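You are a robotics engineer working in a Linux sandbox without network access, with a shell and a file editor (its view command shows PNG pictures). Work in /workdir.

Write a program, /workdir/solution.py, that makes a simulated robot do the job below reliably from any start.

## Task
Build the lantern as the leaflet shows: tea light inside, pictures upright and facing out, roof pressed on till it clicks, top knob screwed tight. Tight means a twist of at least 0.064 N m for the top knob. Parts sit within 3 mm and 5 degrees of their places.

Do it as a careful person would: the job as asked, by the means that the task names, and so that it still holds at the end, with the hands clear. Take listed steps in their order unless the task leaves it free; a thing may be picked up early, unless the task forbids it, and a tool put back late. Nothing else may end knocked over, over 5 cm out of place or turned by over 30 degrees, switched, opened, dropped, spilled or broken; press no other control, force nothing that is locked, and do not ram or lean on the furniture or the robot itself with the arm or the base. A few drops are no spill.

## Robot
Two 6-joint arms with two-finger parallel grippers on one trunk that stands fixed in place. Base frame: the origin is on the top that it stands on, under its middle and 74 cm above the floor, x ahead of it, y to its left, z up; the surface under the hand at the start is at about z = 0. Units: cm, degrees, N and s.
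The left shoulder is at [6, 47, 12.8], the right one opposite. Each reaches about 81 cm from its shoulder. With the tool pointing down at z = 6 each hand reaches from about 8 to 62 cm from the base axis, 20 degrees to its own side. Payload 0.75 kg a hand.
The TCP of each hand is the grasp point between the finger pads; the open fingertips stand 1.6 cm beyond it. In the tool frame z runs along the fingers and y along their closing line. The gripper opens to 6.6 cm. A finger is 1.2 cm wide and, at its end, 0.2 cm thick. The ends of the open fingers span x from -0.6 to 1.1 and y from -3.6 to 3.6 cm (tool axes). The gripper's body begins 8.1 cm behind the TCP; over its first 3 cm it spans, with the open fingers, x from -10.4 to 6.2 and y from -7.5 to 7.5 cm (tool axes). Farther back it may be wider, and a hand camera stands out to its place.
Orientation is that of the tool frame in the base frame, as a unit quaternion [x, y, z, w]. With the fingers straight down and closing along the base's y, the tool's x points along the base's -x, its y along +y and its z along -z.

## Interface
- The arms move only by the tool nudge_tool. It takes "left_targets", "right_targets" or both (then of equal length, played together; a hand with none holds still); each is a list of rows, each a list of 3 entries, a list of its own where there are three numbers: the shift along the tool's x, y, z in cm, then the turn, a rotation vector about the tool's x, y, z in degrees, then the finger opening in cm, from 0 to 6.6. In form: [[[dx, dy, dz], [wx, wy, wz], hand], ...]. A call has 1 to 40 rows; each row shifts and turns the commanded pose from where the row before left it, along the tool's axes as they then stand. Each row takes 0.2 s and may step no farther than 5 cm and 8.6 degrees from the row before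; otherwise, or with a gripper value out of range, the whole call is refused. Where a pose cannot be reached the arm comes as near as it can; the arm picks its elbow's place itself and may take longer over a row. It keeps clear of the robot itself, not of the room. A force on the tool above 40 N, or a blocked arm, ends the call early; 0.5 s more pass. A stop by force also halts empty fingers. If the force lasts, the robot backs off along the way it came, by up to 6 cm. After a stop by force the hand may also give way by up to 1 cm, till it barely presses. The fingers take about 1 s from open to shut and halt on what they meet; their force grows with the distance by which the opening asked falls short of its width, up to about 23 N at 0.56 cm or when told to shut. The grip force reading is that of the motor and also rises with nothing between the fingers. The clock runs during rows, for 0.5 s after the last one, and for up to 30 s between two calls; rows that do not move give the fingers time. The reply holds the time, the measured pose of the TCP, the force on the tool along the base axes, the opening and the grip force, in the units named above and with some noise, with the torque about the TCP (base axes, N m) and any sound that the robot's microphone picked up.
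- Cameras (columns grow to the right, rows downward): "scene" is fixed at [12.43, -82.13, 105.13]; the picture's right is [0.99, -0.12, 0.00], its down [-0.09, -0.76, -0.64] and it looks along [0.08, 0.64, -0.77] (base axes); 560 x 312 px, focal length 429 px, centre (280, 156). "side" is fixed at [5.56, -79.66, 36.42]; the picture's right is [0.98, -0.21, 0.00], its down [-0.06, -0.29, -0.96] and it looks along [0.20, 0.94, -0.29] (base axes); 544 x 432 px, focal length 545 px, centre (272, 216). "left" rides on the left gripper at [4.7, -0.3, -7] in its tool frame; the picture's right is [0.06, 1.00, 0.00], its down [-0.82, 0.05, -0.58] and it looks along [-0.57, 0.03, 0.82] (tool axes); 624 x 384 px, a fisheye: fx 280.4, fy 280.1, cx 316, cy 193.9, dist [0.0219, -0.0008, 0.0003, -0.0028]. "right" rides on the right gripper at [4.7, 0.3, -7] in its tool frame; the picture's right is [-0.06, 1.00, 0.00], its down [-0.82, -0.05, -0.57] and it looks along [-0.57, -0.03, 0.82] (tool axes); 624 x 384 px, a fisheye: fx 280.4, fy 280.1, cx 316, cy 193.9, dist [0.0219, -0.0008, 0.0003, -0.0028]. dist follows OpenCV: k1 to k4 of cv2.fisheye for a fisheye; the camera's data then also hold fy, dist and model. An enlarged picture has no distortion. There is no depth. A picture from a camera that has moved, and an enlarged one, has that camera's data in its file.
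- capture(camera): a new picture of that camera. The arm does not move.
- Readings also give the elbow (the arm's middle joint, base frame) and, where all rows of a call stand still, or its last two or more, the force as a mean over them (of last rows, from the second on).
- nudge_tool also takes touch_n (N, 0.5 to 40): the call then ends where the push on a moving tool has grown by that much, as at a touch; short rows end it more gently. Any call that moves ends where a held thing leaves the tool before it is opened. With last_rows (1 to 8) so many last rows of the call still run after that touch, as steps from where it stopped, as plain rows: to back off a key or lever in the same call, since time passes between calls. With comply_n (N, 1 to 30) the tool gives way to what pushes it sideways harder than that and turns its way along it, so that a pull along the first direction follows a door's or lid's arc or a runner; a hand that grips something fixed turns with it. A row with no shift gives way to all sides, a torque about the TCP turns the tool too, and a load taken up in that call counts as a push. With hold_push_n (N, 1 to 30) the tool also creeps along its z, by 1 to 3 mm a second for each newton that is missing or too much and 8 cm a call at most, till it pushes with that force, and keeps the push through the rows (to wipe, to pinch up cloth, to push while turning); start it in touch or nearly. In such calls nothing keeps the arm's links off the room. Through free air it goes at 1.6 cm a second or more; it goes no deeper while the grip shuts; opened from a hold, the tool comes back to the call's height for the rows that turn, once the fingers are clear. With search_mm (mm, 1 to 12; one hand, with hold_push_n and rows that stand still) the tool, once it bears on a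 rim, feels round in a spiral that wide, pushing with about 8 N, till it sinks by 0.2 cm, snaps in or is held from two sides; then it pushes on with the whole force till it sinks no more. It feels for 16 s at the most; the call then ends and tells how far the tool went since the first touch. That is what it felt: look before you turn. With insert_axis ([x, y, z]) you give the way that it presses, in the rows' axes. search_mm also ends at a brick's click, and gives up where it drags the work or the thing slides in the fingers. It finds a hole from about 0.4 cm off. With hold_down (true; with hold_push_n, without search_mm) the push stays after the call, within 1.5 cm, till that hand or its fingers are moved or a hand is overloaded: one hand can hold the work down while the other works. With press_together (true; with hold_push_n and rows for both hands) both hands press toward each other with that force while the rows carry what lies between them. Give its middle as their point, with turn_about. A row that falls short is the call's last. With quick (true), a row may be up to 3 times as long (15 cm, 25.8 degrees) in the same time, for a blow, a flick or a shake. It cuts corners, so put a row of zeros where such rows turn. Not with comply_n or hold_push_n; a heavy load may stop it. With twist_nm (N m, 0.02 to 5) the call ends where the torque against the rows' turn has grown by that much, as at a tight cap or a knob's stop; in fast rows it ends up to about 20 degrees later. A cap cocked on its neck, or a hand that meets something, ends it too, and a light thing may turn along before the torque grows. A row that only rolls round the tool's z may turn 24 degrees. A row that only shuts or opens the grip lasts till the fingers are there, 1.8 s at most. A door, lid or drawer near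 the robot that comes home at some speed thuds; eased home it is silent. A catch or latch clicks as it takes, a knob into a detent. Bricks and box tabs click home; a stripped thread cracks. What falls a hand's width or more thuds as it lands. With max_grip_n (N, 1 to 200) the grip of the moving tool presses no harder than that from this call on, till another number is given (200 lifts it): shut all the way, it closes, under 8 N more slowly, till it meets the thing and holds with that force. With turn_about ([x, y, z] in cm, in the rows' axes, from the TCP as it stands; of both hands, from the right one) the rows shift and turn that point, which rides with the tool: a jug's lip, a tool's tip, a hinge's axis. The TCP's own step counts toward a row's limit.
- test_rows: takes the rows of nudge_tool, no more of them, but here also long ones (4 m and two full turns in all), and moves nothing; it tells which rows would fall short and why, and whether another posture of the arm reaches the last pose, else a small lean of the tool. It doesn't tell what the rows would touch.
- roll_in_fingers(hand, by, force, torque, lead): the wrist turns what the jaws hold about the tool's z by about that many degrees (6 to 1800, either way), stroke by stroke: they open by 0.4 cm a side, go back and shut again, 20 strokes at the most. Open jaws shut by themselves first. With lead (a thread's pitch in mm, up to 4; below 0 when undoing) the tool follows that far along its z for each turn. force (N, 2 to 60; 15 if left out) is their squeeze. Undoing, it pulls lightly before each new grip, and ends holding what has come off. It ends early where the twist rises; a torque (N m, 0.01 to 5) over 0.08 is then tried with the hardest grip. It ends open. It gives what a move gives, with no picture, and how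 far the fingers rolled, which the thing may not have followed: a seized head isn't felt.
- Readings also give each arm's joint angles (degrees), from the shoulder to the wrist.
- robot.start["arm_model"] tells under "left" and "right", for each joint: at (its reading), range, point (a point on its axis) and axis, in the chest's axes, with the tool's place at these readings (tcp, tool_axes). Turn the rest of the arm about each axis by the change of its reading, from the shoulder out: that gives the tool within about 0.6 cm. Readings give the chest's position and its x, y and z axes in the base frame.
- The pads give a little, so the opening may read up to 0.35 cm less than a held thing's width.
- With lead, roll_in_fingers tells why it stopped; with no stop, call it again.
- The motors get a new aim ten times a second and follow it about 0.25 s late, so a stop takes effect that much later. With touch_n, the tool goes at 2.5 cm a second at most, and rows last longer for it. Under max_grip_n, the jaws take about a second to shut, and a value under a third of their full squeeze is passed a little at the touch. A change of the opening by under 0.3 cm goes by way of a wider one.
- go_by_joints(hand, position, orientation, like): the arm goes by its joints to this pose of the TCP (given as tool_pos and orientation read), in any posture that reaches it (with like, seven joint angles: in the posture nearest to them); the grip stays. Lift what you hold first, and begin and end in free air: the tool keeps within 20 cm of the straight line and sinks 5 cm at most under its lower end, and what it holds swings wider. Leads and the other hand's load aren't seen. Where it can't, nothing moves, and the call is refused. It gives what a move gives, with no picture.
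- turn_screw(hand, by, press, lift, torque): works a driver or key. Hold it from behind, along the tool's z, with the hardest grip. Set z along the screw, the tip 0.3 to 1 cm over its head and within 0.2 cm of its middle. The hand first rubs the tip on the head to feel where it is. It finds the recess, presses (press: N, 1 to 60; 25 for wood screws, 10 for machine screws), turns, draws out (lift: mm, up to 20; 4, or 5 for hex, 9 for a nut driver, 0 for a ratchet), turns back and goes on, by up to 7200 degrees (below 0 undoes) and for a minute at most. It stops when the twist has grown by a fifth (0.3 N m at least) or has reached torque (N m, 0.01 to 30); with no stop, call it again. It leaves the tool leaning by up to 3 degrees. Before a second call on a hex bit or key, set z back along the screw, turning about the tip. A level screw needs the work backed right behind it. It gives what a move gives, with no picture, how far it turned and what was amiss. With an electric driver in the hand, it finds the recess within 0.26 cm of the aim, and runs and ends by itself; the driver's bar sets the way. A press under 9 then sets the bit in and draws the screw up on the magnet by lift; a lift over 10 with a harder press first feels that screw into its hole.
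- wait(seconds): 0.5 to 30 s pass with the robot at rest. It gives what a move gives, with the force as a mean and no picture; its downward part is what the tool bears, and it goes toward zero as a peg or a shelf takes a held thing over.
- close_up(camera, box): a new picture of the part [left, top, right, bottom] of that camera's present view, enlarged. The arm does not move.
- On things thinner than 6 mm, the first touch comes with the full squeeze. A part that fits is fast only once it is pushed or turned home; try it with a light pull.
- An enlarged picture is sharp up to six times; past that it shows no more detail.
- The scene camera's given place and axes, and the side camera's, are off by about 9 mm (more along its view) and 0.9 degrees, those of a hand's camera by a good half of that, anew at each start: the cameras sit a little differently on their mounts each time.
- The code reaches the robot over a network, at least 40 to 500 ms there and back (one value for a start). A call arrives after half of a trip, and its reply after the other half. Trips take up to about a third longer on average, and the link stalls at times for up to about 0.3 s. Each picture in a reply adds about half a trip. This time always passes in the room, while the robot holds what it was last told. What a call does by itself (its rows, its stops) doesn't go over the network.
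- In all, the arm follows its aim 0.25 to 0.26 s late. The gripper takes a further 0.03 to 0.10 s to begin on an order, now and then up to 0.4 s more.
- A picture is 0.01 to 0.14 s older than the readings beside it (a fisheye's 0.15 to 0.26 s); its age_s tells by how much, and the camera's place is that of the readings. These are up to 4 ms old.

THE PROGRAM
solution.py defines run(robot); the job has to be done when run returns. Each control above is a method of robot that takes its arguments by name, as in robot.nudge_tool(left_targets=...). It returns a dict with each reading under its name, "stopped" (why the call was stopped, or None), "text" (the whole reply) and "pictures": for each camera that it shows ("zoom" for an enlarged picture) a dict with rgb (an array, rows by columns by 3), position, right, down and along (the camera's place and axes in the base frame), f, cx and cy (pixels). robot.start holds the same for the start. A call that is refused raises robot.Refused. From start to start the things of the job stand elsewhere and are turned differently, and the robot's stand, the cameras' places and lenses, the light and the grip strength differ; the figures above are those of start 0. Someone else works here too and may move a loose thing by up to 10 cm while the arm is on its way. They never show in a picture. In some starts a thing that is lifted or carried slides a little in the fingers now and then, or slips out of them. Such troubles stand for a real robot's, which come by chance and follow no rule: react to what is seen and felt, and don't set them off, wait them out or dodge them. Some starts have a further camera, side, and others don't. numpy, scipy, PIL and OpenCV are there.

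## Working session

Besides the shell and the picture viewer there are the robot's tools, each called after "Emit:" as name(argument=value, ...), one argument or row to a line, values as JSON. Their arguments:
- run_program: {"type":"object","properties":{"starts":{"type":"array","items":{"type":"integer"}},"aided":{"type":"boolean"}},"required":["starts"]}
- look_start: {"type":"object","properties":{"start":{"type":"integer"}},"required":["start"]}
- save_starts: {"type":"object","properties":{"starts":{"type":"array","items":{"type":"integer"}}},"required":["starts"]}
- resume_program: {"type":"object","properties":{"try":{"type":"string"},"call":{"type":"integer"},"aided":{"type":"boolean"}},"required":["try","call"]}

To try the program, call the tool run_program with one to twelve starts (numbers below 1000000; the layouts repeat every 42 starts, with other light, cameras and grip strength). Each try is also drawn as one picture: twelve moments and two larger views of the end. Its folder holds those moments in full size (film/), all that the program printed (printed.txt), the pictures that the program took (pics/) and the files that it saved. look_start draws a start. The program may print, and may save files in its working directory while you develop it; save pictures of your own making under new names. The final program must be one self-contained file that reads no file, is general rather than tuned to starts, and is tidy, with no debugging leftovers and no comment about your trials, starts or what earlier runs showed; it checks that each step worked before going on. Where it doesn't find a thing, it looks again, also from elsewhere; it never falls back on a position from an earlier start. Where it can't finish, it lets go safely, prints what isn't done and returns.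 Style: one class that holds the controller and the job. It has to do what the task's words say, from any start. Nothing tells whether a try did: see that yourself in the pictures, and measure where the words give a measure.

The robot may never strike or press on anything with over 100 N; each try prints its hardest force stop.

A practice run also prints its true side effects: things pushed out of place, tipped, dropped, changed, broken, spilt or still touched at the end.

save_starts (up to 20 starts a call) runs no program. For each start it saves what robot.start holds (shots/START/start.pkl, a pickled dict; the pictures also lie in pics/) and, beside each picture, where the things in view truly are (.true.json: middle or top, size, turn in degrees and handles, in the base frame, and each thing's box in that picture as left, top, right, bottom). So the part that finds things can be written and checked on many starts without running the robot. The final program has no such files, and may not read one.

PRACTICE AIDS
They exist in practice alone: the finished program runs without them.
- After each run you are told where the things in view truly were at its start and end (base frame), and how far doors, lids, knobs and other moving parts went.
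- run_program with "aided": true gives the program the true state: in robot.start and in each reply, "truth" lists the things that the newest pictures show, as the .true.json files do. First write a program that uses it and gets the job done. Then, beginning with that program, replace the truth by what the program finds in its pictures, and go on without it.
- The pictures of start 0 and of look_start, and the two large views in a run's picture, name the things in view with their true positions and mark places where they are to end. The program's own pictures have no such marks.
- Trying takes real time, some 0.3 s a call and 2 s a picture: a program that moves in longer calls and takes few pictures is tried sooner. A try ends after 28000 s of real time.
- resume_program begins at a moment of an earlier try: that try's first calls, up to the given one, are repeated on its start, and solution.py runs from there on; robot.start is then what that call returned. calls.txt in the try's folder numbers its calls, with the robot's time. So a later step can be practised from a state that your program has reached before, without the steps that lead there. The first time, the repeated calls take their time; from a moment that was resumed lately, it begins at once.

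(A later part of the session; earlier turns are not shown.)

```bash
cd /workdir && cat src/c_job.py src/d_dev.py src/e_script.py
```

```text
    # ------------------------------------------------------------ planning

    def effort(self, arm, poses, opening, *touched):
        """Cost of taking the hand through the poses: strained postures and want of clearance."""
        cost, angles = 0.0, None
        for pose in poses:
            angles = self.posture(arm, pose, angles)
            cost += self.strain(arm, angles)
            if cost == np.inf:
                break
            cost += 5 * max(0, 0.8 - self.gap(self.balls(arm, angles, opening)[1], *touched)) ** 2
        return cost

    def vantage(self, arm, target, poses, facing=None):
        """A posture from which the arm sees the target, clear of the other hand at its poses.

        facing is a direction from which, or from behind which, the view should be slanting.
        """
        worker = self.other(arm)
        busy = [self.balls(worker, self.posture(worker, pose), 3)[1] for pose in poses]
        everywhere = np.concatenate(busy)
        choices = []
        for yaw, far, pitch, lean in product(range(0, 360, 15), (22, 25, 29, 34, 40), (18, 28, 40), (10, 25, 40)):
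            sight = (turn(z=yaw) @ turn(y=pitch))[:3, 0]
            slant = 0 if facing is None else abs(turn(z=yaw)[:3, 0] @ facing) - 0.72
            choices.append((far / 6 + abs(pitch - 28) / 25 + abs(55 - lean - pitch) / 40 + 12 * slant ** 2,
                            shift(*(target - far * sight)) @ downward(yaw, lean) @ shift(*-arm.mount[:3, 3])))
        best = np.inf, None
        for cost, pose in sorted(choices, key=lambda choice: choice[0]):
            if cost > best[0]:
                break
            eye = apply(pose, arm.mount[:3, 3])
            sights = np.c_[np.linspace(eye, target, 8)[:-2], np.linspace(1, 2.5, 6)]
            hand = np.c_[apply(pose, HAND_BALLS[:, :3]), HAND_BALLS[:, 3]]
            if self.apart(hand, everywhere) < 3 or self.apart(sights, busy[0]) < 0 or self.gap(sights[:4]) < 0:
                continue
            angles = self.posture(arm, pose)
            cost += self.strain(arm, angles)
            if cost < best[0]:
                balls = self.balls(arm, angles, OPEN)[1]
                if min(self.gap(balls), self.apart(balls, everywhere)) > 3:
                    best = cost, angles
        return best[1]

    def panel_plan(self):
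        """(panel, arm, grip, seat) for the panel to be set next, out of the easiest sharing of all."""
        panels = [panel for panel in self.panels if panel.seat is None]
        seats = [seat for seat in PANEL_SEATS if not any(panel.seat is seat for panel in self.panels)]
        table = {}
        for arm, side, lean in product(self.arms, (-90, 90), (0, 8, 16, 24, 32)):
            grip = shift(0, -np.sign(side) * 1.0, PANEL_HEIGHT - 1.5) @ downward(side, lean) @ shift(*-PINCH)
            takes = [self.effort(arm, [shift(z=z) @ panel.pose @ grip for z in (4, 0)], 2, *self.panels)
                     for panel in panels]
            gives = [self.effort(arm, [self.frame.pose @ shift(z=9.5) @ seat @ grip], 0.3) for seat in seats]
            for (i, take), (j, give) in product(enumerate(takes), enumerate(gives)):
                cost = 0.4 * take + give + (lean / 20) ** 2 + 1
                if (i, j) not in table or cost < table[i, j][0]:
                    table[i, j] = min(cost, 1e3), arm, grip
        order = min(permutations(range(len(seats))), key=lambda o: sum(table[pair][0] for pair in enumerate(o)))
        i, j = min(enumerate(order), key=lambda pair: table[pair][0])
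        return panels[i], *table[i, j][1:], seats[j]

    def loose_plan(self, thing, seats, spins, leans):
        """(arm, grip, seat) for taking a thing from the bench to one of the seats, or None."""
        best = np.inf, None
        for arm, lean in product(self.arms, leans):
            grip = shift(z=thing.pinch[1]) @ downward(0, lean) @ shift(-thing.pinch[0], 0, -PINCH[2])
            takes = [self.effort(arm, [shift(z=z) @ thing.pose @ turn(z=yaw) @ grip for z in (5, 0)],
                                 thing.width + 2.2, thing) for yaw in spins]
            gives = [self.effort(arm, [self.frame.pose @ shift(z=z) @ seat @ grip for z in (self.hover(thing, seat), 0)],
                                 thing.width, *self.things[:-1]) for seat in seats]
            cost = 0.5 * min(takes) + min(gives) + (lean / 12) ** 2
            if cost < best[0]:
                best = cost, (arm, grip, seats[np.argmin(gives)]), spins[np.argmin(takes)]
        if best[1]:
            self.spin(thing, best[2])
        return best[1]

    @staticmethod
    def hover(thing, seat):
        """Height over its seat at which a carried thing clears the lantern."""
        return max(thing.mouth, POST_TOP - seat[2, 3]) + 2.5

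    # ------------------------------------------------------------ handling

    def grasp(self, arm, thing, grip):
        """Takes the thing with the tool at grip (in the thing's axes), looking on the way down."""
        arm.grip = min(thing.width + 2.2, OPEN)
        self.park(self.other(arm))
        self.travel(arm, self.posture(arm, shift(z=6) @ thing.pose @ grip))
        for height in (3.5, 1.5, 0):
            view = self.look(arm, apply(thing.pose, thing.model.corners))
            for rack in self.racks:
                self.match(view, rack)
            self.loosen(thing, doubt(0.1, 0.1, 0, 0, 0, 0.5))
            if not self.match(view, thing, 0.45, doubt(1, 1, 0, 0, 0, 8)):
                raise RuntimeError(f"the {thing.name} is not where it was")
            self.lower(arm, inv(grip), thing.pose, height, 2)
        self.set_grip(arm, SHUT)
        if not self.holds(arm, thing):
            raise RuntimeError(f"the fingers missed the {thing.name}")
        arm.load, thing.holder = thing, arm
        held = inv(arm.pose) @ thing.pose
        self.put(thing, arm.pose @ shift(y=-held[1, 3]) @ held, doubt(0.1, 0.1, 0.1, 1.5, 1.5, 1.5))
        self.lift(arm, 5)

    def lift(self, arm, height):
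        start = arm.pose
        upright = shift(*start[:3, 3])
        for rise in (1.0, height - 1.0):
            self.steer(arm, inv(start) @ upright, upright, rise)

    def release(self, arm, room):
        thing = arm.load
        self.set_grip(arm, thing.width + room)
        self.drop(arm)
        self.put(thing, thing.pose, doubt(0.15, 0.15, 0.2, 1.5, 1.5, 1.5), self.frame)

    def watch(self, arm):
        """Measures the held thing and the lantern from the other hand and from its own."""
        thing, watcher = arm.load, self.other(arm)
        self.loosen(thing, doubt(0.02, 0.02, 0.02, 0.2, 0.2, 0.2))
        self.loosen(self.frame, doubt(0.01, 0.01, 0, 0, 0, 0.05))
        lantern = apply(self.frame.pose, FRAME.corners)
        seen = []
        for camera, part in ((arm, np.zeros((1, 3))), (watcher, thing.model.corners)):
            view = self.look(camera, np.r_[lantern, apply(thing.pose, part)], 10)
            for fixed in [self.nest, self.frame] + [self.roof] * (thing is self.knob):
                self.match(view, fixed)
            seen.append(self.match(view, thing, 0.35, doubt(0.4, 0.4, 0.4, 5, 5, 5)))
        return any(seen)

    def carry(self, arm, seat):
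        """Brings the held thing over its seat and the other hand's camera to where it sees both."""
        thing, watcher = arm.load, self.other(arm)
        target = self.frame.pose @ seat
        poses = [target @ shift(z=z) @ inv(thing.in_hand) for z in (self.hover(thing, seat), thing.mouth, 0)]
        self.travel(arm, self.posture(arm, poses[0]))
        watcher.grip = OPEN
        self.travel(watcher, self.vantage(watcher, apply(target, np.array([0, 0, thing.mouth])), poses,
                                          target[:3, 0] if thing.model is PANEL else None))
        self.watch(arm)

    def enter(self, arm, seat, depth):
        """Lets the held thing down until it is so far into its seat's mouth, lifting it where it catches."""
        thing = arm.load
        for attempt in range(16):
            trial = seat @ turn(z=137 * attempt) @ shift(0.025 * attempt ** 0.5) @ turn(z=-137 * attempt)
            self.lower(arm, thing.in_hand, self.frame.pose @ trial, thing.mouth + 0.9, 2)
            self.watch(arm)
            if self.lower(arm, thing.in_hand, self.frame.pose @ trial, thing.mouth - depth, 0.3, 0.7):
                return
            self.steer(arm, thing.in_hand, self.frame.pose @ trial, 2.2, 0)
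        raise RuntimeError(f"the {thing.name} does not go in")

    def gap_to_seat(self, arm, thing, seat):
        """The thing's twist off its seat as the arm's camera sees it."""
        view = self.look(arm, apply(self.frame.pose, FRAME.corners), 15)
        for fixed in (self.nest, self.frame):
            self.match(view, fixed)
        self.match(view, thing, 0.35, doubt(0.4, 0.4, 0.4, 5, 5, 5))
        return log(inv(self.frame.pose @ seat) @ thing.pose)

    # ------------------------------------------------------------ the job

    def survey(self):
        views = []
        for arm in self.arms:
            side = np.sign(arm.points[1, 1])
            for x, y, z, yaw, lean in ((14, 14, 25, -20, -5), (26, 16, 22, -95, 0), (28, 26, 23, -145, -5), (16, 28, 26, -15, -5)):
                pose = shift(x, side * y, z) @ downward(side * yaw, lean)
                self.travel(arm, self.posture(arm, pose))
                views.append((self.take_stock(arm), arm.angles))
        for view, angles in views:
            view.pose = forward(view.arm, angles + self.slip(view.arm, angles))[0] @ view.arm.mount
        for _, pose in spot([view for view, _ in views], LEAFLET)[:1]:
            self.put(self.leaflet, pose, doubt(1, 1, 0.02, 0.1, 0.1, 2))

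    def set_light(self):
        thing = self.light
        arm, grip, seat = self.loose_plan(thing, [shift(z=FLOOR) @ turn(z=yaw) for yaw in QUARTERS], range(0, 360, 15), [0])
        self.grasp(arm, thing, grip)
        self.carry(arm, seat)
        self.enter(arm, seat, 0.3)
        self.lower(arm, thing.in_hand, self.frame.pose @ seat, 0, 0.3, 0.4)
        self.release(arm, 0.9)
        self.lift(arm, 11)
        thing.seat = seat
        print(self.gap_to_seat(arm, thing, seat))

    def set_panel(self):
        thing, arm, grip, seat = self.panel_plan()
        self.grasp(arm, thing, grip)
        self.carry(arm, seat)
        self.enter(arm, seat, 0.6)
        self.watch(arm)
        self.lower(arm, thing.in_hand, self.frame.pose @ seat, 0.1, 0.8, 1.0)
        self.release(arm, 1.4)
        self.lift(arm, 5)
        thing.seat = seat
        print(self.gap_to_seat(self.other(arm), thing, seat))

    def build(self):
        self.survey()


PANEL_SEATS = [turn(z=yaw) @ shift(GROOVE, 0, FLOOR) for yaw in (0, 90, 180, 270)]


def run(robot):
    LanternBuilder(robot).build()


# ================================================================ development only
import pickle, time, os, traceback
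np.set_printoptions(suppress=True, linewidth=200, precision=2)
def tw(T): x = log(T); return np.r_[x[:3], x[3:] / DEG]
class Tap:
    def __init__(s, robot): s.robot = robot; s.start = robot.start; s.Refused = robot.Refused; s.n = 0; s.tape = [('start', {}, robot.start)]; s.truth = None; s.last = robot.start
    def __getattr__(s, name):
        def call(**kw):
            r = getattr(s.robot, name)(**kw); s.n += 1
            s.tape.append((name, kw, r))
            if 'clock' in r: s.last = r
            if r.get('truth'): s.truth = r['truth']
            extra = [l for l in r['text'].split('\n') if not l.startswith(('left_', 'right_', 'chest', 'clock', 'taken')) and 'joints allow' not in l and 'of its own' not in l]
            if extra or r['stopped']: print(f'  [{s.n}] {name}:', r['stopped'], ' | '.join(extra)[:400])
            return r
        return call
_fit = fit; LAST = {}
def fit(view, part, pose, others, prior):
    out = _fit(view, part, pose, others, prior); LAST.update(out=out, pose=pose @ exp(out[0]), others=others, prior=prior, cam=view.pose); return out
class Dev(LanternBuilder):
    shots = []; quiet = False
    def look(s, arm, *a, **k):
        v = super().look(arm, *a, **k); v.n = s.robot.n; v.marks = []; Dev.shots.append(Record(n=v.n, name=arm.name, im=np.clip(v.smooth, 0, 255).astype(np.uint8), marks=v.marks)); return v
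    def match(s, view, thing, *a, **k):
        ok = super().match(view, thing, *a, **k); t, c, sup = LAST['out']
        if sup > 0:
            keep = view.pose; view.pose = LAST['cam']
            e = outline(view, thing.model, LAST['pose'], LAST['others']); view.marks.append((project(view, apply(LAST['pose'], e.points)), ok)); view.pose = keep
            if not s.quiet or not ok: print(f'   m[{view.n}] {view.arm.name[0]} f{view.focal[0]:.0f} {thing.name:9s} {"ok" if ok else "NO"} sup {sup:.2f} n {len(e.points)} chi {t @ np.linalg.solve(LAST["prior"], t):.0f}', np.r_[t[:3], t[3:] / DEG])
        return ok
    def route(s, arm, angles):
        p, sp = super().route(arm, angles)
        if sp < -0.4: print('  route spare', arm.name, round(sp, 1))
        return p, sp
    def steer(s, arm, anchor, target, rise, *a):
        super().steer(arm, anchor, target, rise, *a); o = s.offset(arm, anchor, target)
        if not s.quiet: print(f'    st[{s.robot.n}] {rise:5.2f} off', np.r_[o[:3], o[3:] / DEG], 'lag', (arm.aim - arm.read)[:3, 3], 'F', s.robot.last[arm.name + '_wrist_force'], arm.opening)
    def report(s):
        for t in s.known(): print('   ', t.name, tw(t.pose), np.sqrt(np.diag(s.cov[t.index, t.index]))[:3], *([round(t.clarity, 1), round(getattr(t, 'contrast', -1), 2)] if t.name == 'panel' else []))
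        for a in s.arms: print('   ', a.name, *(a.errors / DEG), a.mount[:3, 3])
    def keep(s, tag):
        print(f'== checkpoint {tag} call {s.robot.n} clock {s.robot.last["clock"]}')
        pickle.dump({k: v for k, v in s.__dict__.items() if k != 'robot'}, open(f'ck_{tag}.pkl', 'wb'))
    def restore(s, f):
        s.__dict__.update(pickle.load(open(f, 'rb')))
        for t in s.panels:
            if t.seat is not None: t.seat = min(PANEL_SEATS, key=lambda p: norm(p - t.seat))
        for t, m in zip(s.things, [NEST, FRAME, RACK, RACK] + [PANEL] * 4 + [LIGHT, ROOF, KNOB, LEAFLET]): t.model = m
    def dump(s):
        os.makedirs('ov', exist_ok=True)
        for v in Dev.shots:
            im = np.ascontiguousarray((255 * (v.im[..., ::-1] / 255.) ** 0.75).astype(np.uint8))
            for uv, ok in v.marks:
                for u in uv: cv2.circle(im, (int(u[0] * 8), int(u[1] * 8)), 7, (0, 255, 0) if ok else (255, 0, 255), -1, cv2.LINE_AA, 3)
            cv2.imwrite(f'ov/{v.n:04d}_{v.name}.jpg', im, [1, 88])
        if TAPE: pickle.dump(s.robot.tape, open('tape.pkl', 'wb'))
TAPE = True
def run(robot):
    t0 = time.process_time(); s = Dev.__new__(Dev); tap = Tap(robot)
    try:
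        if RESUME: s.robot = tap; s.restore(RESUME[0]); tap.n = RESUME[1]
        else: s.__init__(tap)
        script(s)
    except BaseException as e:
        print(traceback.format_exc())
        if not isinstance(e, Exception): raise
    finally:
        s.dump(); print('calls', tap.n, 'pictures', len(Dev.shots), 'cpu', round(time.process_time() - t0), 'clock', tap.last['clock'])
RESUME = ('/workdir/runs/021_start0/ck_knobtouch.pkl', 352)
def script(s):
    arm = s.arms[1]; thing = s.knob; seat = thing.seat; Dev.quiet = True
    anchor = shift(0.0, 0, PINCH[2]) @ turn(y=180)
    target = lambda: s.roof.pose @ shift(z=5.1)
    def err():
        a = inv(target()) @ arm.pose @ anchor
        return a[:3, 3], a[:2, 2] / DEG
    def st(tag):
        r = s.robot.last
        print(tag, f'[{s.robot.n}] off', *err(), 'roll', round(arm.angles[5] / DEG, 1), 'aimroll', round(twist(), 2), 'lag', (arm.aim - arm.read)[:3, 3], 'F', r['right_wrist_force'], 'T', r['right_wrist_torque'], arm.opening)
    def roll(by, fix=np.zeros(3)):
        n = int(abs(by) / 7) + 1
        s.send(arm, [shift(*fix * k / n) @ arm.aim @ turn(z=by * k / n) for k in range(1, n + 1)])
    twist = lambda: tw(inv(arm.read) @ arm.aim)[5]
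    s.send(arm, [shift(z=0.6) @ arm.aim]); st('ease'); s.drop(arm); s.put(thing, thing.pose, doubt(.1, .1, .1, 1, 1, 1), s.roof)
    total = 0
    for stroke in range(14):
        near = total > 1800
        if near: s.keep(f'near{stroke}')
        while arm.angles[5] < 135 * DEG:
            by = 4 if near else 140 if stroke else 150
            roll(by); total += by; st(f'roll {total}')
            if twist() > 1.8: break
        if twist() > 1.8:
            s.keep('tight')
            for k in range(12): roll(1.5); st('tight')
            s.set_grip(arm, 4); st('open'); s.robot.capture(camera='left'); print([t for t in s.robot.truth if 'knob' in str(t)])
            return
        s.set_grip(arm, 4)
        for k in range(2):
            roll(-140, -0.5 * target()[:3, :3] @ err()[0]); st('back')
            for cam in (arm, s.other(arm)):
                view = s.look(cam, apply(s.roof.pose, np.r_[ROOF.corners, [[0, 0, 8]]]), 10); s.match(view, s.roof)
                s.loosen(thing, doubt(.02, .02, .1, .2, .2, 0)); s.match(view, thing, 0.4)
            st('seen'); print('     knob', tw(inv(s.roof.pose) @ thing.pose))
        s.set_grip(arm, SHUT); st('shut')
```

View /workdir/start0/pics/000_scene.png

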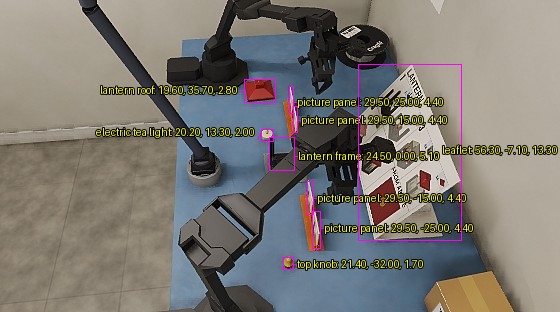

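```bash
cd /workdir && ls; ls runs; ls runs/025_start0; cat runs/025_start0/printed.txt | tail -120 | cut -c1-220
```

```text
an1.py
an2.py
an3.py
an4.py
an5.py
an6.py
an7.py
base.py
geo.py
kin.py
lib.py
mk.sh
pics
plot.py
runs
sheet.py
shots
solution.py
src
start0
t_spot.py
t_sup.py
tmp
vis0.py
003_start0
004_start0
005_start0
006_start0
007_start17
008_start0
009_start0
010_start0
011_start0
012_start0
013_start0
014_start0
015_start0
016_start0
017_start0
018_start0
019_start0
020_start0
021_start0
022_start0
023_start0
024_start0
025_start0
calls.txt
ck_near7.pkl
ck_near8.pkl
ck_tight.pkl
film
film.png
ov
pics
printed.txt
solution.py
tape.pkl
shut [412] off [0.2  0.09 0.15] [-0.47  0.33] roll -134.9 aimroll -0.11 lag [-0.68 -0.12  0.46] F [2.8, 7.9, 4.1] T [-0.17, 0.15, 0.02] 2.51
roll 1690 [413] off [-0.07 -0.    0.08] [-0.13  0.54] roll 4.5 aimroll 0.71 lag [-0.4  -0.09  0.48] F [-0.1, 1.3, 0.6] T [-0.1, -0.01, 0.05] 2.51
roll 1830 [414] off [-0.09  0.03  0.03] [-0.05  0.53] roll 144.8 aimroll 0.37 lag [-0.38 -0.12  0.53] F [-3.6, -8.1, -0.2] T [0.22, 0.17, 0.0] 2.51
back [416] off [0.14 0.06 0.17] [-0.26  0.31] roll 5.1 aimroll -0.11 lag [-0.59 -0.13  0.31] F [1.2, 4.2, 2.7] T [-0.2, 0.1, -0.04] 3.98
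seen [418] off [0.17 0.08 0.2 ] [-0.15  0.21] roll 5.1 aimroll -0.11 lag [-0.59 -0.13  0.31] F [1.2, 4.2, 2.7] T [-0.2, 0.1, -0.04] 3.98
     knob [ 0.01 -0.02  4.72  0.07 -0.17 70.03]
back [419] off [0.13 0.05 0.2 ] [-0.28  0.35] roll -134.8 aimroll -0.11 lag [-0.66 -0.16  0.18] F [0.7, 2.9, 2.7] T [-0.21, 0.06, 0.0] 3.98
seen [421] off [0.16 0.08 0.23] [-0.49  0.37] roll -134.8 aimroll -0.11 lag [-0.66 -0.16  0.18] F [0.7, 2.9, 2.7] T [-0.21, 0.06, 0.0] 3.98
     knob [-0.01 -0.02  4.72  0.08 -0.32 70.04]
shut [422] off [0.21 0.07 0.22] [-0.62  0.45] roll -134.8 aimroll -0.11 lag [-0.7  -0.15  0.19] F [-1.5, -4.5, 0.0] T [0.22, 0.01, -0.01] 2.47
== checkpoint near7 call 422 clock 613.7
roll 1834 [423] off [0.2  0.06 0.22] [-0.56  0.51] roll -131.2 aimroll 0.29 lag [-0.7  -0.14  0.19] F [0.3, 3.0, 0.5] T [0.18, 0.01, 0.05] 2.47
roll 1838 [424] off [0.2  0.06 0.22] [-0.47  0.45] roll -127.7 aimroll 0.69 lag [-0.7  -0.14  0.19] F [2.2, 5.5, 3.3] T [-0.13, -0.03, 0.02] 2.47
roll 1842 [425] off [0.2  0.04 0.22] [-0.4   0.49] roll -123.4 aimroll 0.42 lag [-0.71 -0.13  0.19] F [0.4, 1.4, 1.3] T [-0.01, 0.17, 0.02] 2.47
roll 1846 [426] off [0.21 0.04 0.21] [-0.44  0.4 ] roll -119.5 aimroll 0.51 lag [-0.72 -0.13  0.19] F [2.0, 6.5, 4.7] T [-0.15, -0.01, 0.01] 2.47
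roll 1850 [427] off [0.21 0.03 0.21] [-0.48  0.42] roll -115.4 aimroll 0.38 lag [-0.72 -0.12  0.19] F [-1.5, -2.2, -0.2] T [0.03, -0.13, 0.04] 2.47
roll 1854 [428] off [0.21 0.03 0.21] [-0.41  0.46] roll -111.5 aimroll 0.48 lag [-0.72 -0.12  0.19] F [0.9, 3.2, 1.9] T [-0.12, 0.23, 0.05] 2.47
roll 1858 [429] off [0.21 0.02 0.2 ] [-0.44  0.49] roll -107.7 aimroll 0.7 lag [-0.72 -0.12  0.2 ] F [-0.1, -0.2, 1.3] T [-0.04, -0.06, 0.02] 2.47
roll 1862 [430] off [ 0.21 -0.01  0.19] [-0.36  0.5 ] roll -103.5 aimroll 0.44 lag [-0.72 -0.09  0.21] F [-5.7, -10.8, 0.1] T [0.15, -0.18, 0.05] 2.47
roll 1866 [431] off [ 0.22 -0.01  0.19] [-0.39  0.53] roll -99.4 aimroll 0.41 lag [-0.73 -0.09  0.21] F [-3.5, -7.9, -0.7] T [0.12, -0.12, 0.05] 2.47
roll 1870 [432] off [ 0.18 -0.05  0.2 ] [-0.28  0.65] roll -95.5 aimroll 0.48 lag [-0.7  -0.06  0.2 ] F [-1.5, -1.9, 0.3] T [-0.15, 0.09, 0.02] 2.47
roll 1874 [433] off [ 0.23 -0.01  0.19] [-0.43  0.58] roll -91.4 aimroll 0.42 lag [-0.74 -0.09  0.21] F [-2.0, -4.8, 0.0] T [0.14, 0.12, 0.04] 2.47
roll 1878 [434] off [ 0.22 -0.03  0.19] [-0.45  0.6 ] roll -87.2 aimroll 0.19 lag [-0.73 -0.08  0.21] F [1.5, 2.1, 1.7] T [-0.01, -0.06, 0.03] 2.47
roll 1882 [435] off [ 0.21 -0.05  0.18] [-0.35  0.61] roll -83.6 aimroll 0.55 lag [-0.73 -0.06  0.21] F [1.0, 1.3, 2.4] T [0.0, -0.08, -0.01] 2.47
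roll 1886 [436] off [ 0.21 -0.06  0.18] [-0.47  0.66] roll -79.3 aimroll 0.38 lag [-0.72 -0.05  0.22] F [0.3, 2.7, 3.0] T [-0.05, -0.07, 0.01] 2.47
roll 1890 [437] off [ 0.19 -0.07  0.17] [-0.36  0.65] roll -75.4 aimroll 0.43 lag [-0.71 -0.04  0.22] F [0.0, -1.1, 0.5] T [0.05, -0.12, 0.03] 2.47
roll 1894 [438] off [ 0.18 -0.07  0.17] [-0.36  0.67] roll -71.4 aimroll 0.4 lag [-0.7  -0.04  0.22] F [1.2, 2.6, 1.3] T [0.13, 0.18, 0.05] 2.47
roll 1898 [439] off [ 0.19 -0.08  0.15] [-0.35  0.69] roll -67.6 aimroll 0.55 lag [-0.71 -0.03  0.24] F [4.1, 9.2, 8.9] T [-0.32, 0.16, 0.07] 2.47
roll 1902 [440] off [ 0.17 -0.1   0.14] [-0.39  0.61] roll -63.7 aimroll 0.7 lag [-0.69 -0.01  0.25] F [-1.0, -1.1, 1.0] T [0.08, -0.13, 0.05] 2.47
roll 1906 [441] off [ 0.16 -0.11  0.15] [-0.28  0.58] roll -59.7 aimroll 0.65 lag [-0.68 -0.    0.24] F [-1.7, -3.5, -0.8] T [0.18, -0.18, -0.01] 2.47
roll 1910 [442] off [ 0.14 -0.11  0.15] [-0.27  0.58] roll -55.2 aimroll 0.24 lag [-0.66 -0.    0.24] F [-4.3, -8.6, -3.2] T [0.28, 0.11, 0.0] 2.47
roll 1914 [443] off [ 0.07 -0.15  0.17] [-0.24  0.84] roll -51.3 aimroll 0.38 lag [-0.59  0.03  0.22] F [-4.1, -11.2, -3.7] T [0.03, 0.0, 0.05] 2.47
roll 1918 [444] off [ 0.11 -0.1   0.18] [-0.34  0.65] roll -47.3 aimroll 0.37 lag [-0.63 -0.02  0.21] F [3.2, 5.6, 5.3] T [-0.31, 0.3, 0.04] 2.47
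roll 1922 [445] off [ 0.09 -0.1   0.18] [-0.31  0.66] roll -43.4 aimroll 0.49 lag [-0.61 -0.02  0.21] F [-1.5, -3.2, 0.9] T [-0.16, 0.21, 0.02] 2.47
roll 1926 [446] off [ 0.08 -0.1   0.18] [-0.28  0.67] roll -39.3 aimroll 0.38 lag [-0.6  -0.02  0.21] F [0.4, -0.4, 1.4] T [-0.25, 0.21, 0.05] 2.47
roll 1930 [447] off [ 0.04 -0.16  0.18] [-0.28  0.82] roll -35.1 aimroll 0.21 lag [-0.56  0.04  0.21] F [-5.8, -12.3, -4.9] T [0.01, 0.07, 0.0] 2.47
roll 1934 [448] off [ 0.03 -0.08  0.16] [-0.31  0.74] roll -31.4 aimroll 0.54 lag [-0.55 -0.04  0.23] F [0.5, -1.8, -0.4] T [-0.24, 0.23, 0.04] 2.47
roll 1938 [449] off [ 0.06 -0.06  0.16] [-0.19  0.66] roll -27.2 aimroll 0.24 lag [-0.58 -0.06  0.23] F [1.4, 2.1, 1.8] T [-0.25, 0.26, 0.06] 2.47
roll 1942 [450] off [ 0.04 -0.06  0.16] [-0.23  0.73] roll -23.2 aimroll 0.35 lag [-0.56 -0.06  0.23] F [0.8, 1.7, 1.2] T [-0.23, 0.29, 0.03] 2.47
roll 1946 [451] off [ 0.02 -0.06  0.15] [-0.19  0.72] roll -19.3 aimroll 0.46 lag [-0.54 -0.06  0.24] F [-4.3, -10.5, -0.2] T [0.18, 0.16, 0.05] 2.47
roll 1950 [452] off [ 0.01 -0.04  0.16] [-0.23  0.63] roll -15.2 aimroll 0.4 lag [-0.53 -0.08  0.23] F [-4.5, -9.3, -0.1] T [0.19, 0.1, -0.01] 2.47
roll 1954 [453] off [-0.01 -0.03  0.16] [-0.18  0.62] roll -11.5 aimroll 0.66 lag [-0.52 -0.09  0.23] F [-4.3, -9.1, 0.2] T [0.27, 0.12, 0.03] 2.47
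roll 1958 [454] off [-0.02 -0.01  0.18] [-0.2   0.68] roll -7.5 aimroll 0.66 lag [-0.5  -0.11  0.21] F [-4.6, -9.8, 0.2] T [0.23, 0.1, 0.05] 2.47
roll 1962 [455] off [-0.04  0.    0.18] [-0.31  0.68] roll -3.3 aimroll 0.56 lag [-0.48 -0.12  0.21] F [-4.6, -9.9, 0.1] T [0.23, 0.12, 0.05] 2.47
roll 1966 [456] off [-0.06  0.01  0.17] [-0.19  0.57] roll 0.6 aimroll 0.62 lag [-0.47 -0.13  0.21] F [-4.7, -9.9, -0.4] T [0.23, 0.09, 0.01] 2.47
roll 1970 [457] off [-0.06  0.03  0.17] [-0.24  0.47] roll 4.7 aimroll 0.55 lag [-0.46 -0.15  0.21] F [-2.5, -3.4, 0.4] T [0.1, 0.1, 0.01] 2.47
roll 1974 [458] off [-0.07  0.04  0.18] [-0.3   0.64] roll 8.6 aimroll 0.7 lag [-0.45 -0.16  0.21] F [-1.4, -4.6, 0.9] T [0.13, 0.07, 0.04] 2.47
roll 1978 [459] off [-0.09  0.02  0.17] [-0.34  0.55] roll 12.6 aimroll 0.7 lag [-0.43 -0.14  0.22] F [-5.7, -12.1, 0.2] T [0.24, 0.06, 0.01] 2.47
roll 1982 [460] off [-0.1   0.03  0.17] [-0.24  0.66] roll 16.7 aimroll 0.6 lag [-0.42 -0.15  0.22] F [-1.4, -1.1, 0.4] T [0.04, 0.12, 0.03] 2.47
roll 1986 [461] off [-0.1   0.06  0.17] [-0.28  0.57] roll 20.8 aimroll 0.55 lag [-0.42 -0.18  0.22] F [3.1, 7.2, 8.3] T [-0.33, 0.08, 0.05] 2.47
roll 1990 [462] off [-0.12  0.06  0.17] [-0.37  0.59] roll 24.8 aimroll 0.59 lag [-0.4  -0.18  0.22] F [-1.3, -0.7, 1.6] T [0.05, 0.08, 0.03] 2.47
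roll 1994 [463] off [-0.12  0.06  0.17] [-0.3   0.54] roll 28.9 aimroll 0.41 lag [-0.4  -0.18  0.22] F [-2.3, -5.3, -0.7] T [0.26, 0.0, 0.02] 2.47
roll 1998 [464] off [-0.12  0.06  0.17] [-0.35  0.45] roll 32.8 aimroll 0.54 lag [-0.4  -0.18  0.22] F [-3.6, -6.3, -0.5] T [0.24, 0.07, 0.01] 2.47
roll 2002 [465] off [-0.12  0.07  0.17] [-0.32  0.51] roll 36.9 aimroll 0.48 lag [-0.4  -0.19  0.22] F [-2.8, -6.1, 0.4] T [0.23, 0.09, 0.01] 2.47
roll 2006 [466] off [-0.13  0.06  0.17] [-0.31  0.68] roll 40.7 aimroll 0.69 lag [-0.39 -0.18  0.22] F [-3.1, -6.0, -0.6] T [0.24, 0.08, 0.05] 2.47
roll 2010 [467] off [-0.14  0.09  0.14] [-0.35  0.58] roll 44.8 aimroll 0.58 lag [-0.38 -0.21  0.25] F [2.6, 9.2, 7.8] T [-0.28, 0.04, 0.04] 2.47
roll 2014 [468] off [-0.14  0.08  0.13] [-0.17  0.55] roll 48.6 aimroll 0.73 lag [-0.39 -0.2   0.25] F [1.6, 4.8, 3.8] T [-0.28, 0.12, -0.01] 2.47
roll 2018 [469] off [-0.14  0.08  0.13] [-0.23  0.57] roll 52.5 aimroll 0.91 lag [-0.38 -0.2   0.25] F [-2.4, -5.7, -0.6] T [0.08, 0.1, 0.03] 2.47
roll 2022 [470] off [-0.14  0.08  0.13] [-0.16  0.49] roll 56.6 aimroll 0.76 lag [-0.39 -0.2   0.25] F [-2.5, -3.7, -0.4] T [0.0, 0.11, 0.03] 2.47
roll 2026 [471] off [-0.15  0.09  0.12] [-0.22  0.51] roll 60.7 aimroll 0.62 lag [-0.38 -0.21  0.26] F [2.1, 7.0, 4.2] T [-0.12, 0.19, 0.07] 2.47
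roll 2030 [472] off [-0.15  0.09  0.11] [-0.26  0.53] roll 64.5 aimroll 0.83 lag [-0.37 -0.21  0.27] F [2.4, 6.6, 4.7] T [-0.11, 0.19, 0.05] 2.47
roll 2034 [473] off [-0.16  0.1   0.11] [-0.2   0.56] roll 68.4 aimroll 0.93 lag [-0.37 -0.22  0.27] F [-2.6, -6.5, -0.3] T [0.11, 0.09, 0.02] 2.47
roll 2038 [474] off [-0.16  0.1   0.11] [-0.24  0.46] roll 72.8 aimroll 0.58 lag [-0.37 -0.22  0.27] F [-0.8, 1.7, 0.1] T [0.01, 0.11, 0.04] 2.47
roll 2042 [475] off [-0.16  0.1   0.1 ] [-0.17  0.48] roll 76.8 aimroll 0.56 lag [-0.37 -0.22  0.28] F [0.3, 3.6, 1.0] T [0.07, 0.17, 0.02] 2.47
roll 2046 [476] off [-0.16  0.09  0.1 ] [-0.2   0.51] roll 80.6 aimroll 0.75 lag [-0.37 -0.21  0.28] F [-2.7, -3.4, 0.3] T [0.25, 0.06, 0.02] 2.47
roll 2050 [477] off [-0.15  0.09  0.1 ] [-0.24  0.52] roll 84.9 aimroll 0.49 lag [-0.38 -0.21  0.28] F [0.9, 0.8, 0.9] T [0.12, 0.13, 0.01] 2.47
roll 2054 [478] off [-0.16  0.08  0.09] [-0.13  0.64] roll 88.8 aimroll 0.53 lag [-0.37 -0.2   0.29] F [-4.7, -10.0, -0.3] T [0.35, 0.03, 0.0] 2.47
roll 2058 [479] off [-0.15  0.08  0.09] [-0.15  0.66] roll 92.7 aimroll 0.66 lag [-0.38 -0.2   0.29] F [-3.5, -6.3, 0.1] T [0.23, 0.11, 0.04] 2.47
roll 2062 [480] off [-0.14  0.09  0.09] [-0.19  0.57] roll 96.8 aimroll 0.55 lag [-0.39 -0.21  0.29] F [-3.5, -8.5, -0.3] T [0.27, 0.09, -0.01] 2.47
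roll 2066 [481] off [-0.12  0.09  0.1 ] [-0.28  0.73] roll 100.5 aimroll 0.85 lag [-0.4  -0.21  0.29] F [-0.3, -0.3, 0.1] T [0.17, 0.12, 0.03] 2.47
roll 2070 [482] off [-0.13  0.09  0.08] [-0.21  0.61] roll 104.7 aimroll 0.64 lag [-0.4  -0.21  0.3 ] F [-5.3, -10.4, -0.7] T [0.34, 0.07, -0.01] 2.47
roll 2074 [483] off [-0.12  0.09  0.08] [-0.22  0.62] roll 108.8 aimroll 0.51 lag [-0.41 -0.21  0.3 ] F [-3.7, -7.8, -0.4] T [0.24, 0.13, 0.03] 2.47
roll 2078 [484] off [-0.11  0.1   0.08] [-0.26  0.53] roll 112.6 aimroll 0.7 lag [-0.42 -0.22  0.3 ] F [-4.0, -6.1, -0.3] T [0.23, 0.12, 0.0] 2.47
roll 2082 [485] off [-0.1   0.11  0.08] [-0.26  0.54] roll 117.1 aimroll 0.18 lag [-0.43 -0.23  0.3 ] F [-1.7, -2.6, 0.1] T [0.09, 0.16, 0.01] 2.47
roll 2086 [486] off [-0.1   0.12  0.08] [-0.25  0.56] roll 120.7 aimroll 0.59 lag [-0.43 -0.24  0.3 ] F [-2.7, -6.0, 0.2] T [0.18, 0.14, 0.01] 2.47
roll 2090 [487] off [-0.09  0.11  0.09] [-0.35  0.63] roll 124.6 aimroll 0.75 lag [-0.43 -0.23  0.3 ] F [-3.8, -9.2, 0.7] T [0.21, 0.11, 0.0] 2.47
roll 2094 [488] off [-0.07  0.06  0.13] [-0.33  0.64] roll 128.6 aimroll 0.7 lag [-0.45 -0.18  0.26] F [-4.7, -10.9, 0.0] T [0.32, 0.04, 0.05] 2.47
roll 2098 [489] off [-0.05  0.07  0.13] [-0.31  0.65] roll 132.5 aimroll 0.78 lag [-0.47 -0.19  0.26] F [1.1, 2.5, 0.3] T [-0.27, 0.18, 0.04] 2.47
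roll 2102 [490] off [-0.02 -0.01  0.17] [-0.16  0.85] roll 136.7 aimroll 0.48 lag [-0.51 -0.12  0.22] F [-4.2, -8.7, -4.8] T [0.04, 0.01, 0.06] 2.47
back [492] off [0.22 0.01 0.08] [-0.33  0.52] roll -3.0 aimroll -0.01 lag [-0.76 -0.14  0.22] F [1.7, 4.7, 2.1] T [-0.01, 0.02, 0.01] 3.98
seen [494] off [0.18 0.05 0.11] [-0.17  0.49] roll -3.0 aimroll -0.01 lag [-0.76 -0.14  0.22] F [1.7, 4.7, 2.1] T [-0.01, 0.02, 0.01] 3.98
     knob [ 0.02  0.01  4.66  0.07 -0.36 70.1 ]
back [495] off [ 0.17 -0.02  0.09] [-0.14  0.79] roll -143.0 aimroll -0.01 lag [-0.81 -0.13  0.16] F [3.0, 4.2, 1.4] T [-0.13, 0.11, -0.04] 3.98
seen [497] off [0.17 0.   0.11] [-0.37  0.71] roll -143.0 aimroll -0.01 lag [-0.81 -0.13  0.16] F [3.0, 4.2, 1.4] T [-0.13, 0.11, -0.04] 3.98
     knob [ 0.   -0.01  4.66 -0.16 -0.29 70.11]
shut [498] off [0.18 0.05 0.08] [-0.52  0.43] roll -143.0 aimroll 0.0 lag [-0.82 -0.17  0.19] F [2.8, 6.6, 2.6] T [-0.24, 0.15, 0.01] 2.48
== checkpoint near8 call 498 clock 692.9
roll 2106 [499] off [0.18 0.05 0.08] [-0.61  0.58] roll -139.5 aimroll 0.58 lag [-0.82 -0.17  0.19] F [3.2, 5.2, 1.9] T [0.03, 0.16, 0.04] 2.48
roll 2110 [500] off [0.18 0.02 0.07] [-0.52  0.53] roll -135.6 aimroll 0.58 lag [-0.82 -0.15  0.2 ] F [-2.6, -5.1, 0.7] T [0.17, -0.18, 0.04] 2.48
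roll 2114 [501] off [0.19 0.02 0.07] [-0.45  0.59] roll -131.8 aimroll 0.85 lag [-0.83 -0.15  0.2 ] F [-1.7, -6.3, -0.1] T [0.17, -0.19, 0.04] 2.48
roll 2118 [502] off [0.19 0.02 0.07] [-0.5   0.61] roll -127.5 aimroll 0.57 lag [-0.83 -0.15  0.2 ] F [-0.2, -1.9, -0.7] T [0.14, 0.14, -0.01] 2.48
roll 2122 [503] off [0.18 0.02 0.06] [-0.41  0.54] roll -123.4 aimroll 0.42 lag [-0.82 -0.15  0.2 ] F [1.5, 6.4, 3.3] T [-0.23, 0.15, 0.07] 2.48
roll 2126 [504] off [0.18 0.01 0.06] [-0.45  0.57] roll -119.5 aimroll 0.5 lag [-0.82 -0.14  0.2 ] F [1.4, 2.8, 1.3] T [0.09, 0.12, 0.08] 2.48
roll 2130 [505] off [ 0.15 -0.05  0.06] [-0.37  0.6 ] roll -115.4 aimroll 0.37 lag [-0.79 -0.09  0.2 ] F [1.0, 3.4, 1.0] T [-0.15, 0.13, 0.03] 2.48
roll 2134 [506] off [ 0.14 -0.07  0.06] [-0.29  0.75] roll -111.3 aimroll 0.36 lag [-0.78 -0.07  0.2 ] F [-3.7, -8.2, -0.4] T [0.36, 0.03, 0.03] 2.48
roll 2138 [507] off [ 0.15 -0.02  0.06] [-0.44  0.55] roll -107.4 aimroll 0.47 lag [-0.79 -0.12  0.2 ] F [1.8, 3.5, 1.4] T [-0.23, 0.23, 0.04] 2.48
roll 2142 [508] off [ 0.14 -0.03  0.06] [-0.35  0.58] roll -103.8 aimroll 0.79 lag [-0.78 -0.11  0.2 ] F [2.5, 5.5, 2.7] T [-0.25, 0.22, 0.05] 2.48
roll 2146 [509] off [ 0.13 -0.05  0.06] [-0.36  0.72] roll -99.7 aimroll 0.75 lag [-0.77 -0.09  0.2 ] F [1.7, 4.6, 0.5] T [-0.12, 0.13, 0.09] 2.48
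roll 2150 [510] off [ 0.13 -0.05  0.05] [-0.39  0.64] roll -95.9 aimroll 0.94 lag [-0.77 -0.09  0.21] F [4.1, 9.5, 6.4] T [-0.35, 0.26, 0.11] 2.48
roll 2154 [511] off [ 0.13 -0.06  0.05] [-0.3   0.66] roll -92.2 aimroll 1.22 lag [-0.77 -0.08  0.21] F [1.3, 3.4, 5.0] T [-0.21, 0.12, 0.1] 2.48
roll 2158 [512] off [ 0.12 -0.07  0.05] [-0.31  0.68] roll -88.3 aimroll 1.36 lag [-0.76 -0.07  0.21] F [1.6, 4.6, 2.7] T [-0.18, 0.14, 0.16] 2.48
roll 2162 [513] off [ 0.13 -0.06  0.05] [-0.43  0.73] roll -84.2 aimroll 1.24 lag [-0.76 -0.08  0.21] F [4.5, 9.6, 5.4] T [-0.32, 0.2, 0.16] 2.48
roll 2166 [514] off [ 0.11 -0.09  0.05] [-0.32  0.74] roll -80.8 aimroll 1.82 lag [-0.75 -0.06  0.21] F [0.0, -1.8, 0.6] T [-0.13, 0.14, 0.26] 2.48
== checkpoint tight call 514 clock 708.4
tight [515] off [ 0.11 -0.    0.07] [-0.47  0.62] roll -79.1 aimroll 1.77 lag [-0.74 -0.14  0.19] F [5.5, 11.7, 6.6] T [-0.21, 0.16, 0.26] 2.47
tight [516] off [ 0.07 -0.02  0.05] [-0.35  0.66] roll -77.3 aimroll 1.45 lag [-0.71 -0.12  0.2 ] F [-0.6, 0.1, 0.0] T [0.27, -0.21, 0.17] 2.51
tight [517] off [0.07 0.02 0.05] [-0.39  0.53] roll -76.1 aimroll 1.76 lag [-0.7  -0.16  0.2 ] F [4.6, 10.5, 7.9] T [-0.28, 0.17, 0.2] 2.51
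tight [518] off [ 0.01 -0.02  0.06] [-0.34  0.71] roll -74.5 aimroll 1.66 lag [-0.64 -0.13  0.19] F [-4.2, -9.7, -0.8] T [0.29, -0.23, 0.17] 2.47
tight [519] off [0.04 0.04 0.07] [-0.39  0.57] roll -73.2 aimroll 1.86 lag [-0.67 -0.18  0.18] F [3.2, 6.2, 3.0] T [-0.1, 0.1, 0.31] 2.47
tight [520] off [0.04 0.02 0.07] [-0.51  0.59] roll -72.2 aimroll 2.38 lag [-0.67 -0.16  0.19] F [-3.2, -6.3, -0.3] T [0.3, -0.01, 0.32] 2.48
  [521] nudge_tool: None heard: pop
tight [521] off [ 0.04 -0.03  0.07] [-0.33  0.74] roll -70.7 aimroll 2.39 lag [-0.68 -0.12  0.18] F [-3.6, -9.0, -0.1] T [0.2, -0.23, 0.3] 2.48
tight [522] off [ 0.06 -0.04  0.06] [-0.24  0.67] roll -69.5 aimroll 2.55 lag [-0.7  -0.11  0.19] F [0.1, -1.3, 0.0] T [-0.14, -0.07, 0.32] 2.48
tight [523] off [ 0.09 -0.07  0.07] [-0.47  0.71] roll -67.7 aimroll 2.3 lag [-0.72 -0.08  0.19] F [-4.0, -11.9, 0.6] T [0.31, 0.0, 0.33] 2.48
tight [524] off [ 0.12 -0.06  0.08] [-0.48  0.68] roll -66.2 aimroll 2.32 lag [-0.75 -0.08  0.18] F [-0.6, -1.2, 0.3] T [-0.16, -0.06, 0.28] 2.48
tight [525] off [ 0.13 -0.11  0.07] [-0.23  0.67] roll -64.8 aimroll 2.32 lag [-0.77 -0.04  0.18] F [0.8, 0.9, 3.4] T [-0.27, 0.04, 0.32] 2.48
tight [526] off [ 0.15 -0.16  0.08] [-0.37  0.91] roll -62.0 aimroll 1.05 lag [-0.78  0.01  0.18] F [-3.6, -9.4, -0.8] T [0.29, 0.0, 0.14] 2.45
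open [527] off [ 0.19 -0.08  0.08] [-0.48  0.68] roll -61.0 aimroll 0.03 lag [-0.82 -0.06  0.18] F [1.8, 4.5, 2.1] T [-0.21, 0.13, 0.05] 3.95
[{'name': 'top knob', 'centre': [24.5, 0.1, 15.4], 'size': [2.6, 2.6, 3.4], 'yaw': -106.0, 'tilt': 0, 'foot_top_z': [13.7, 17.1]}]
calls 528 pictures 32 cpu 7 clock 721.3
```

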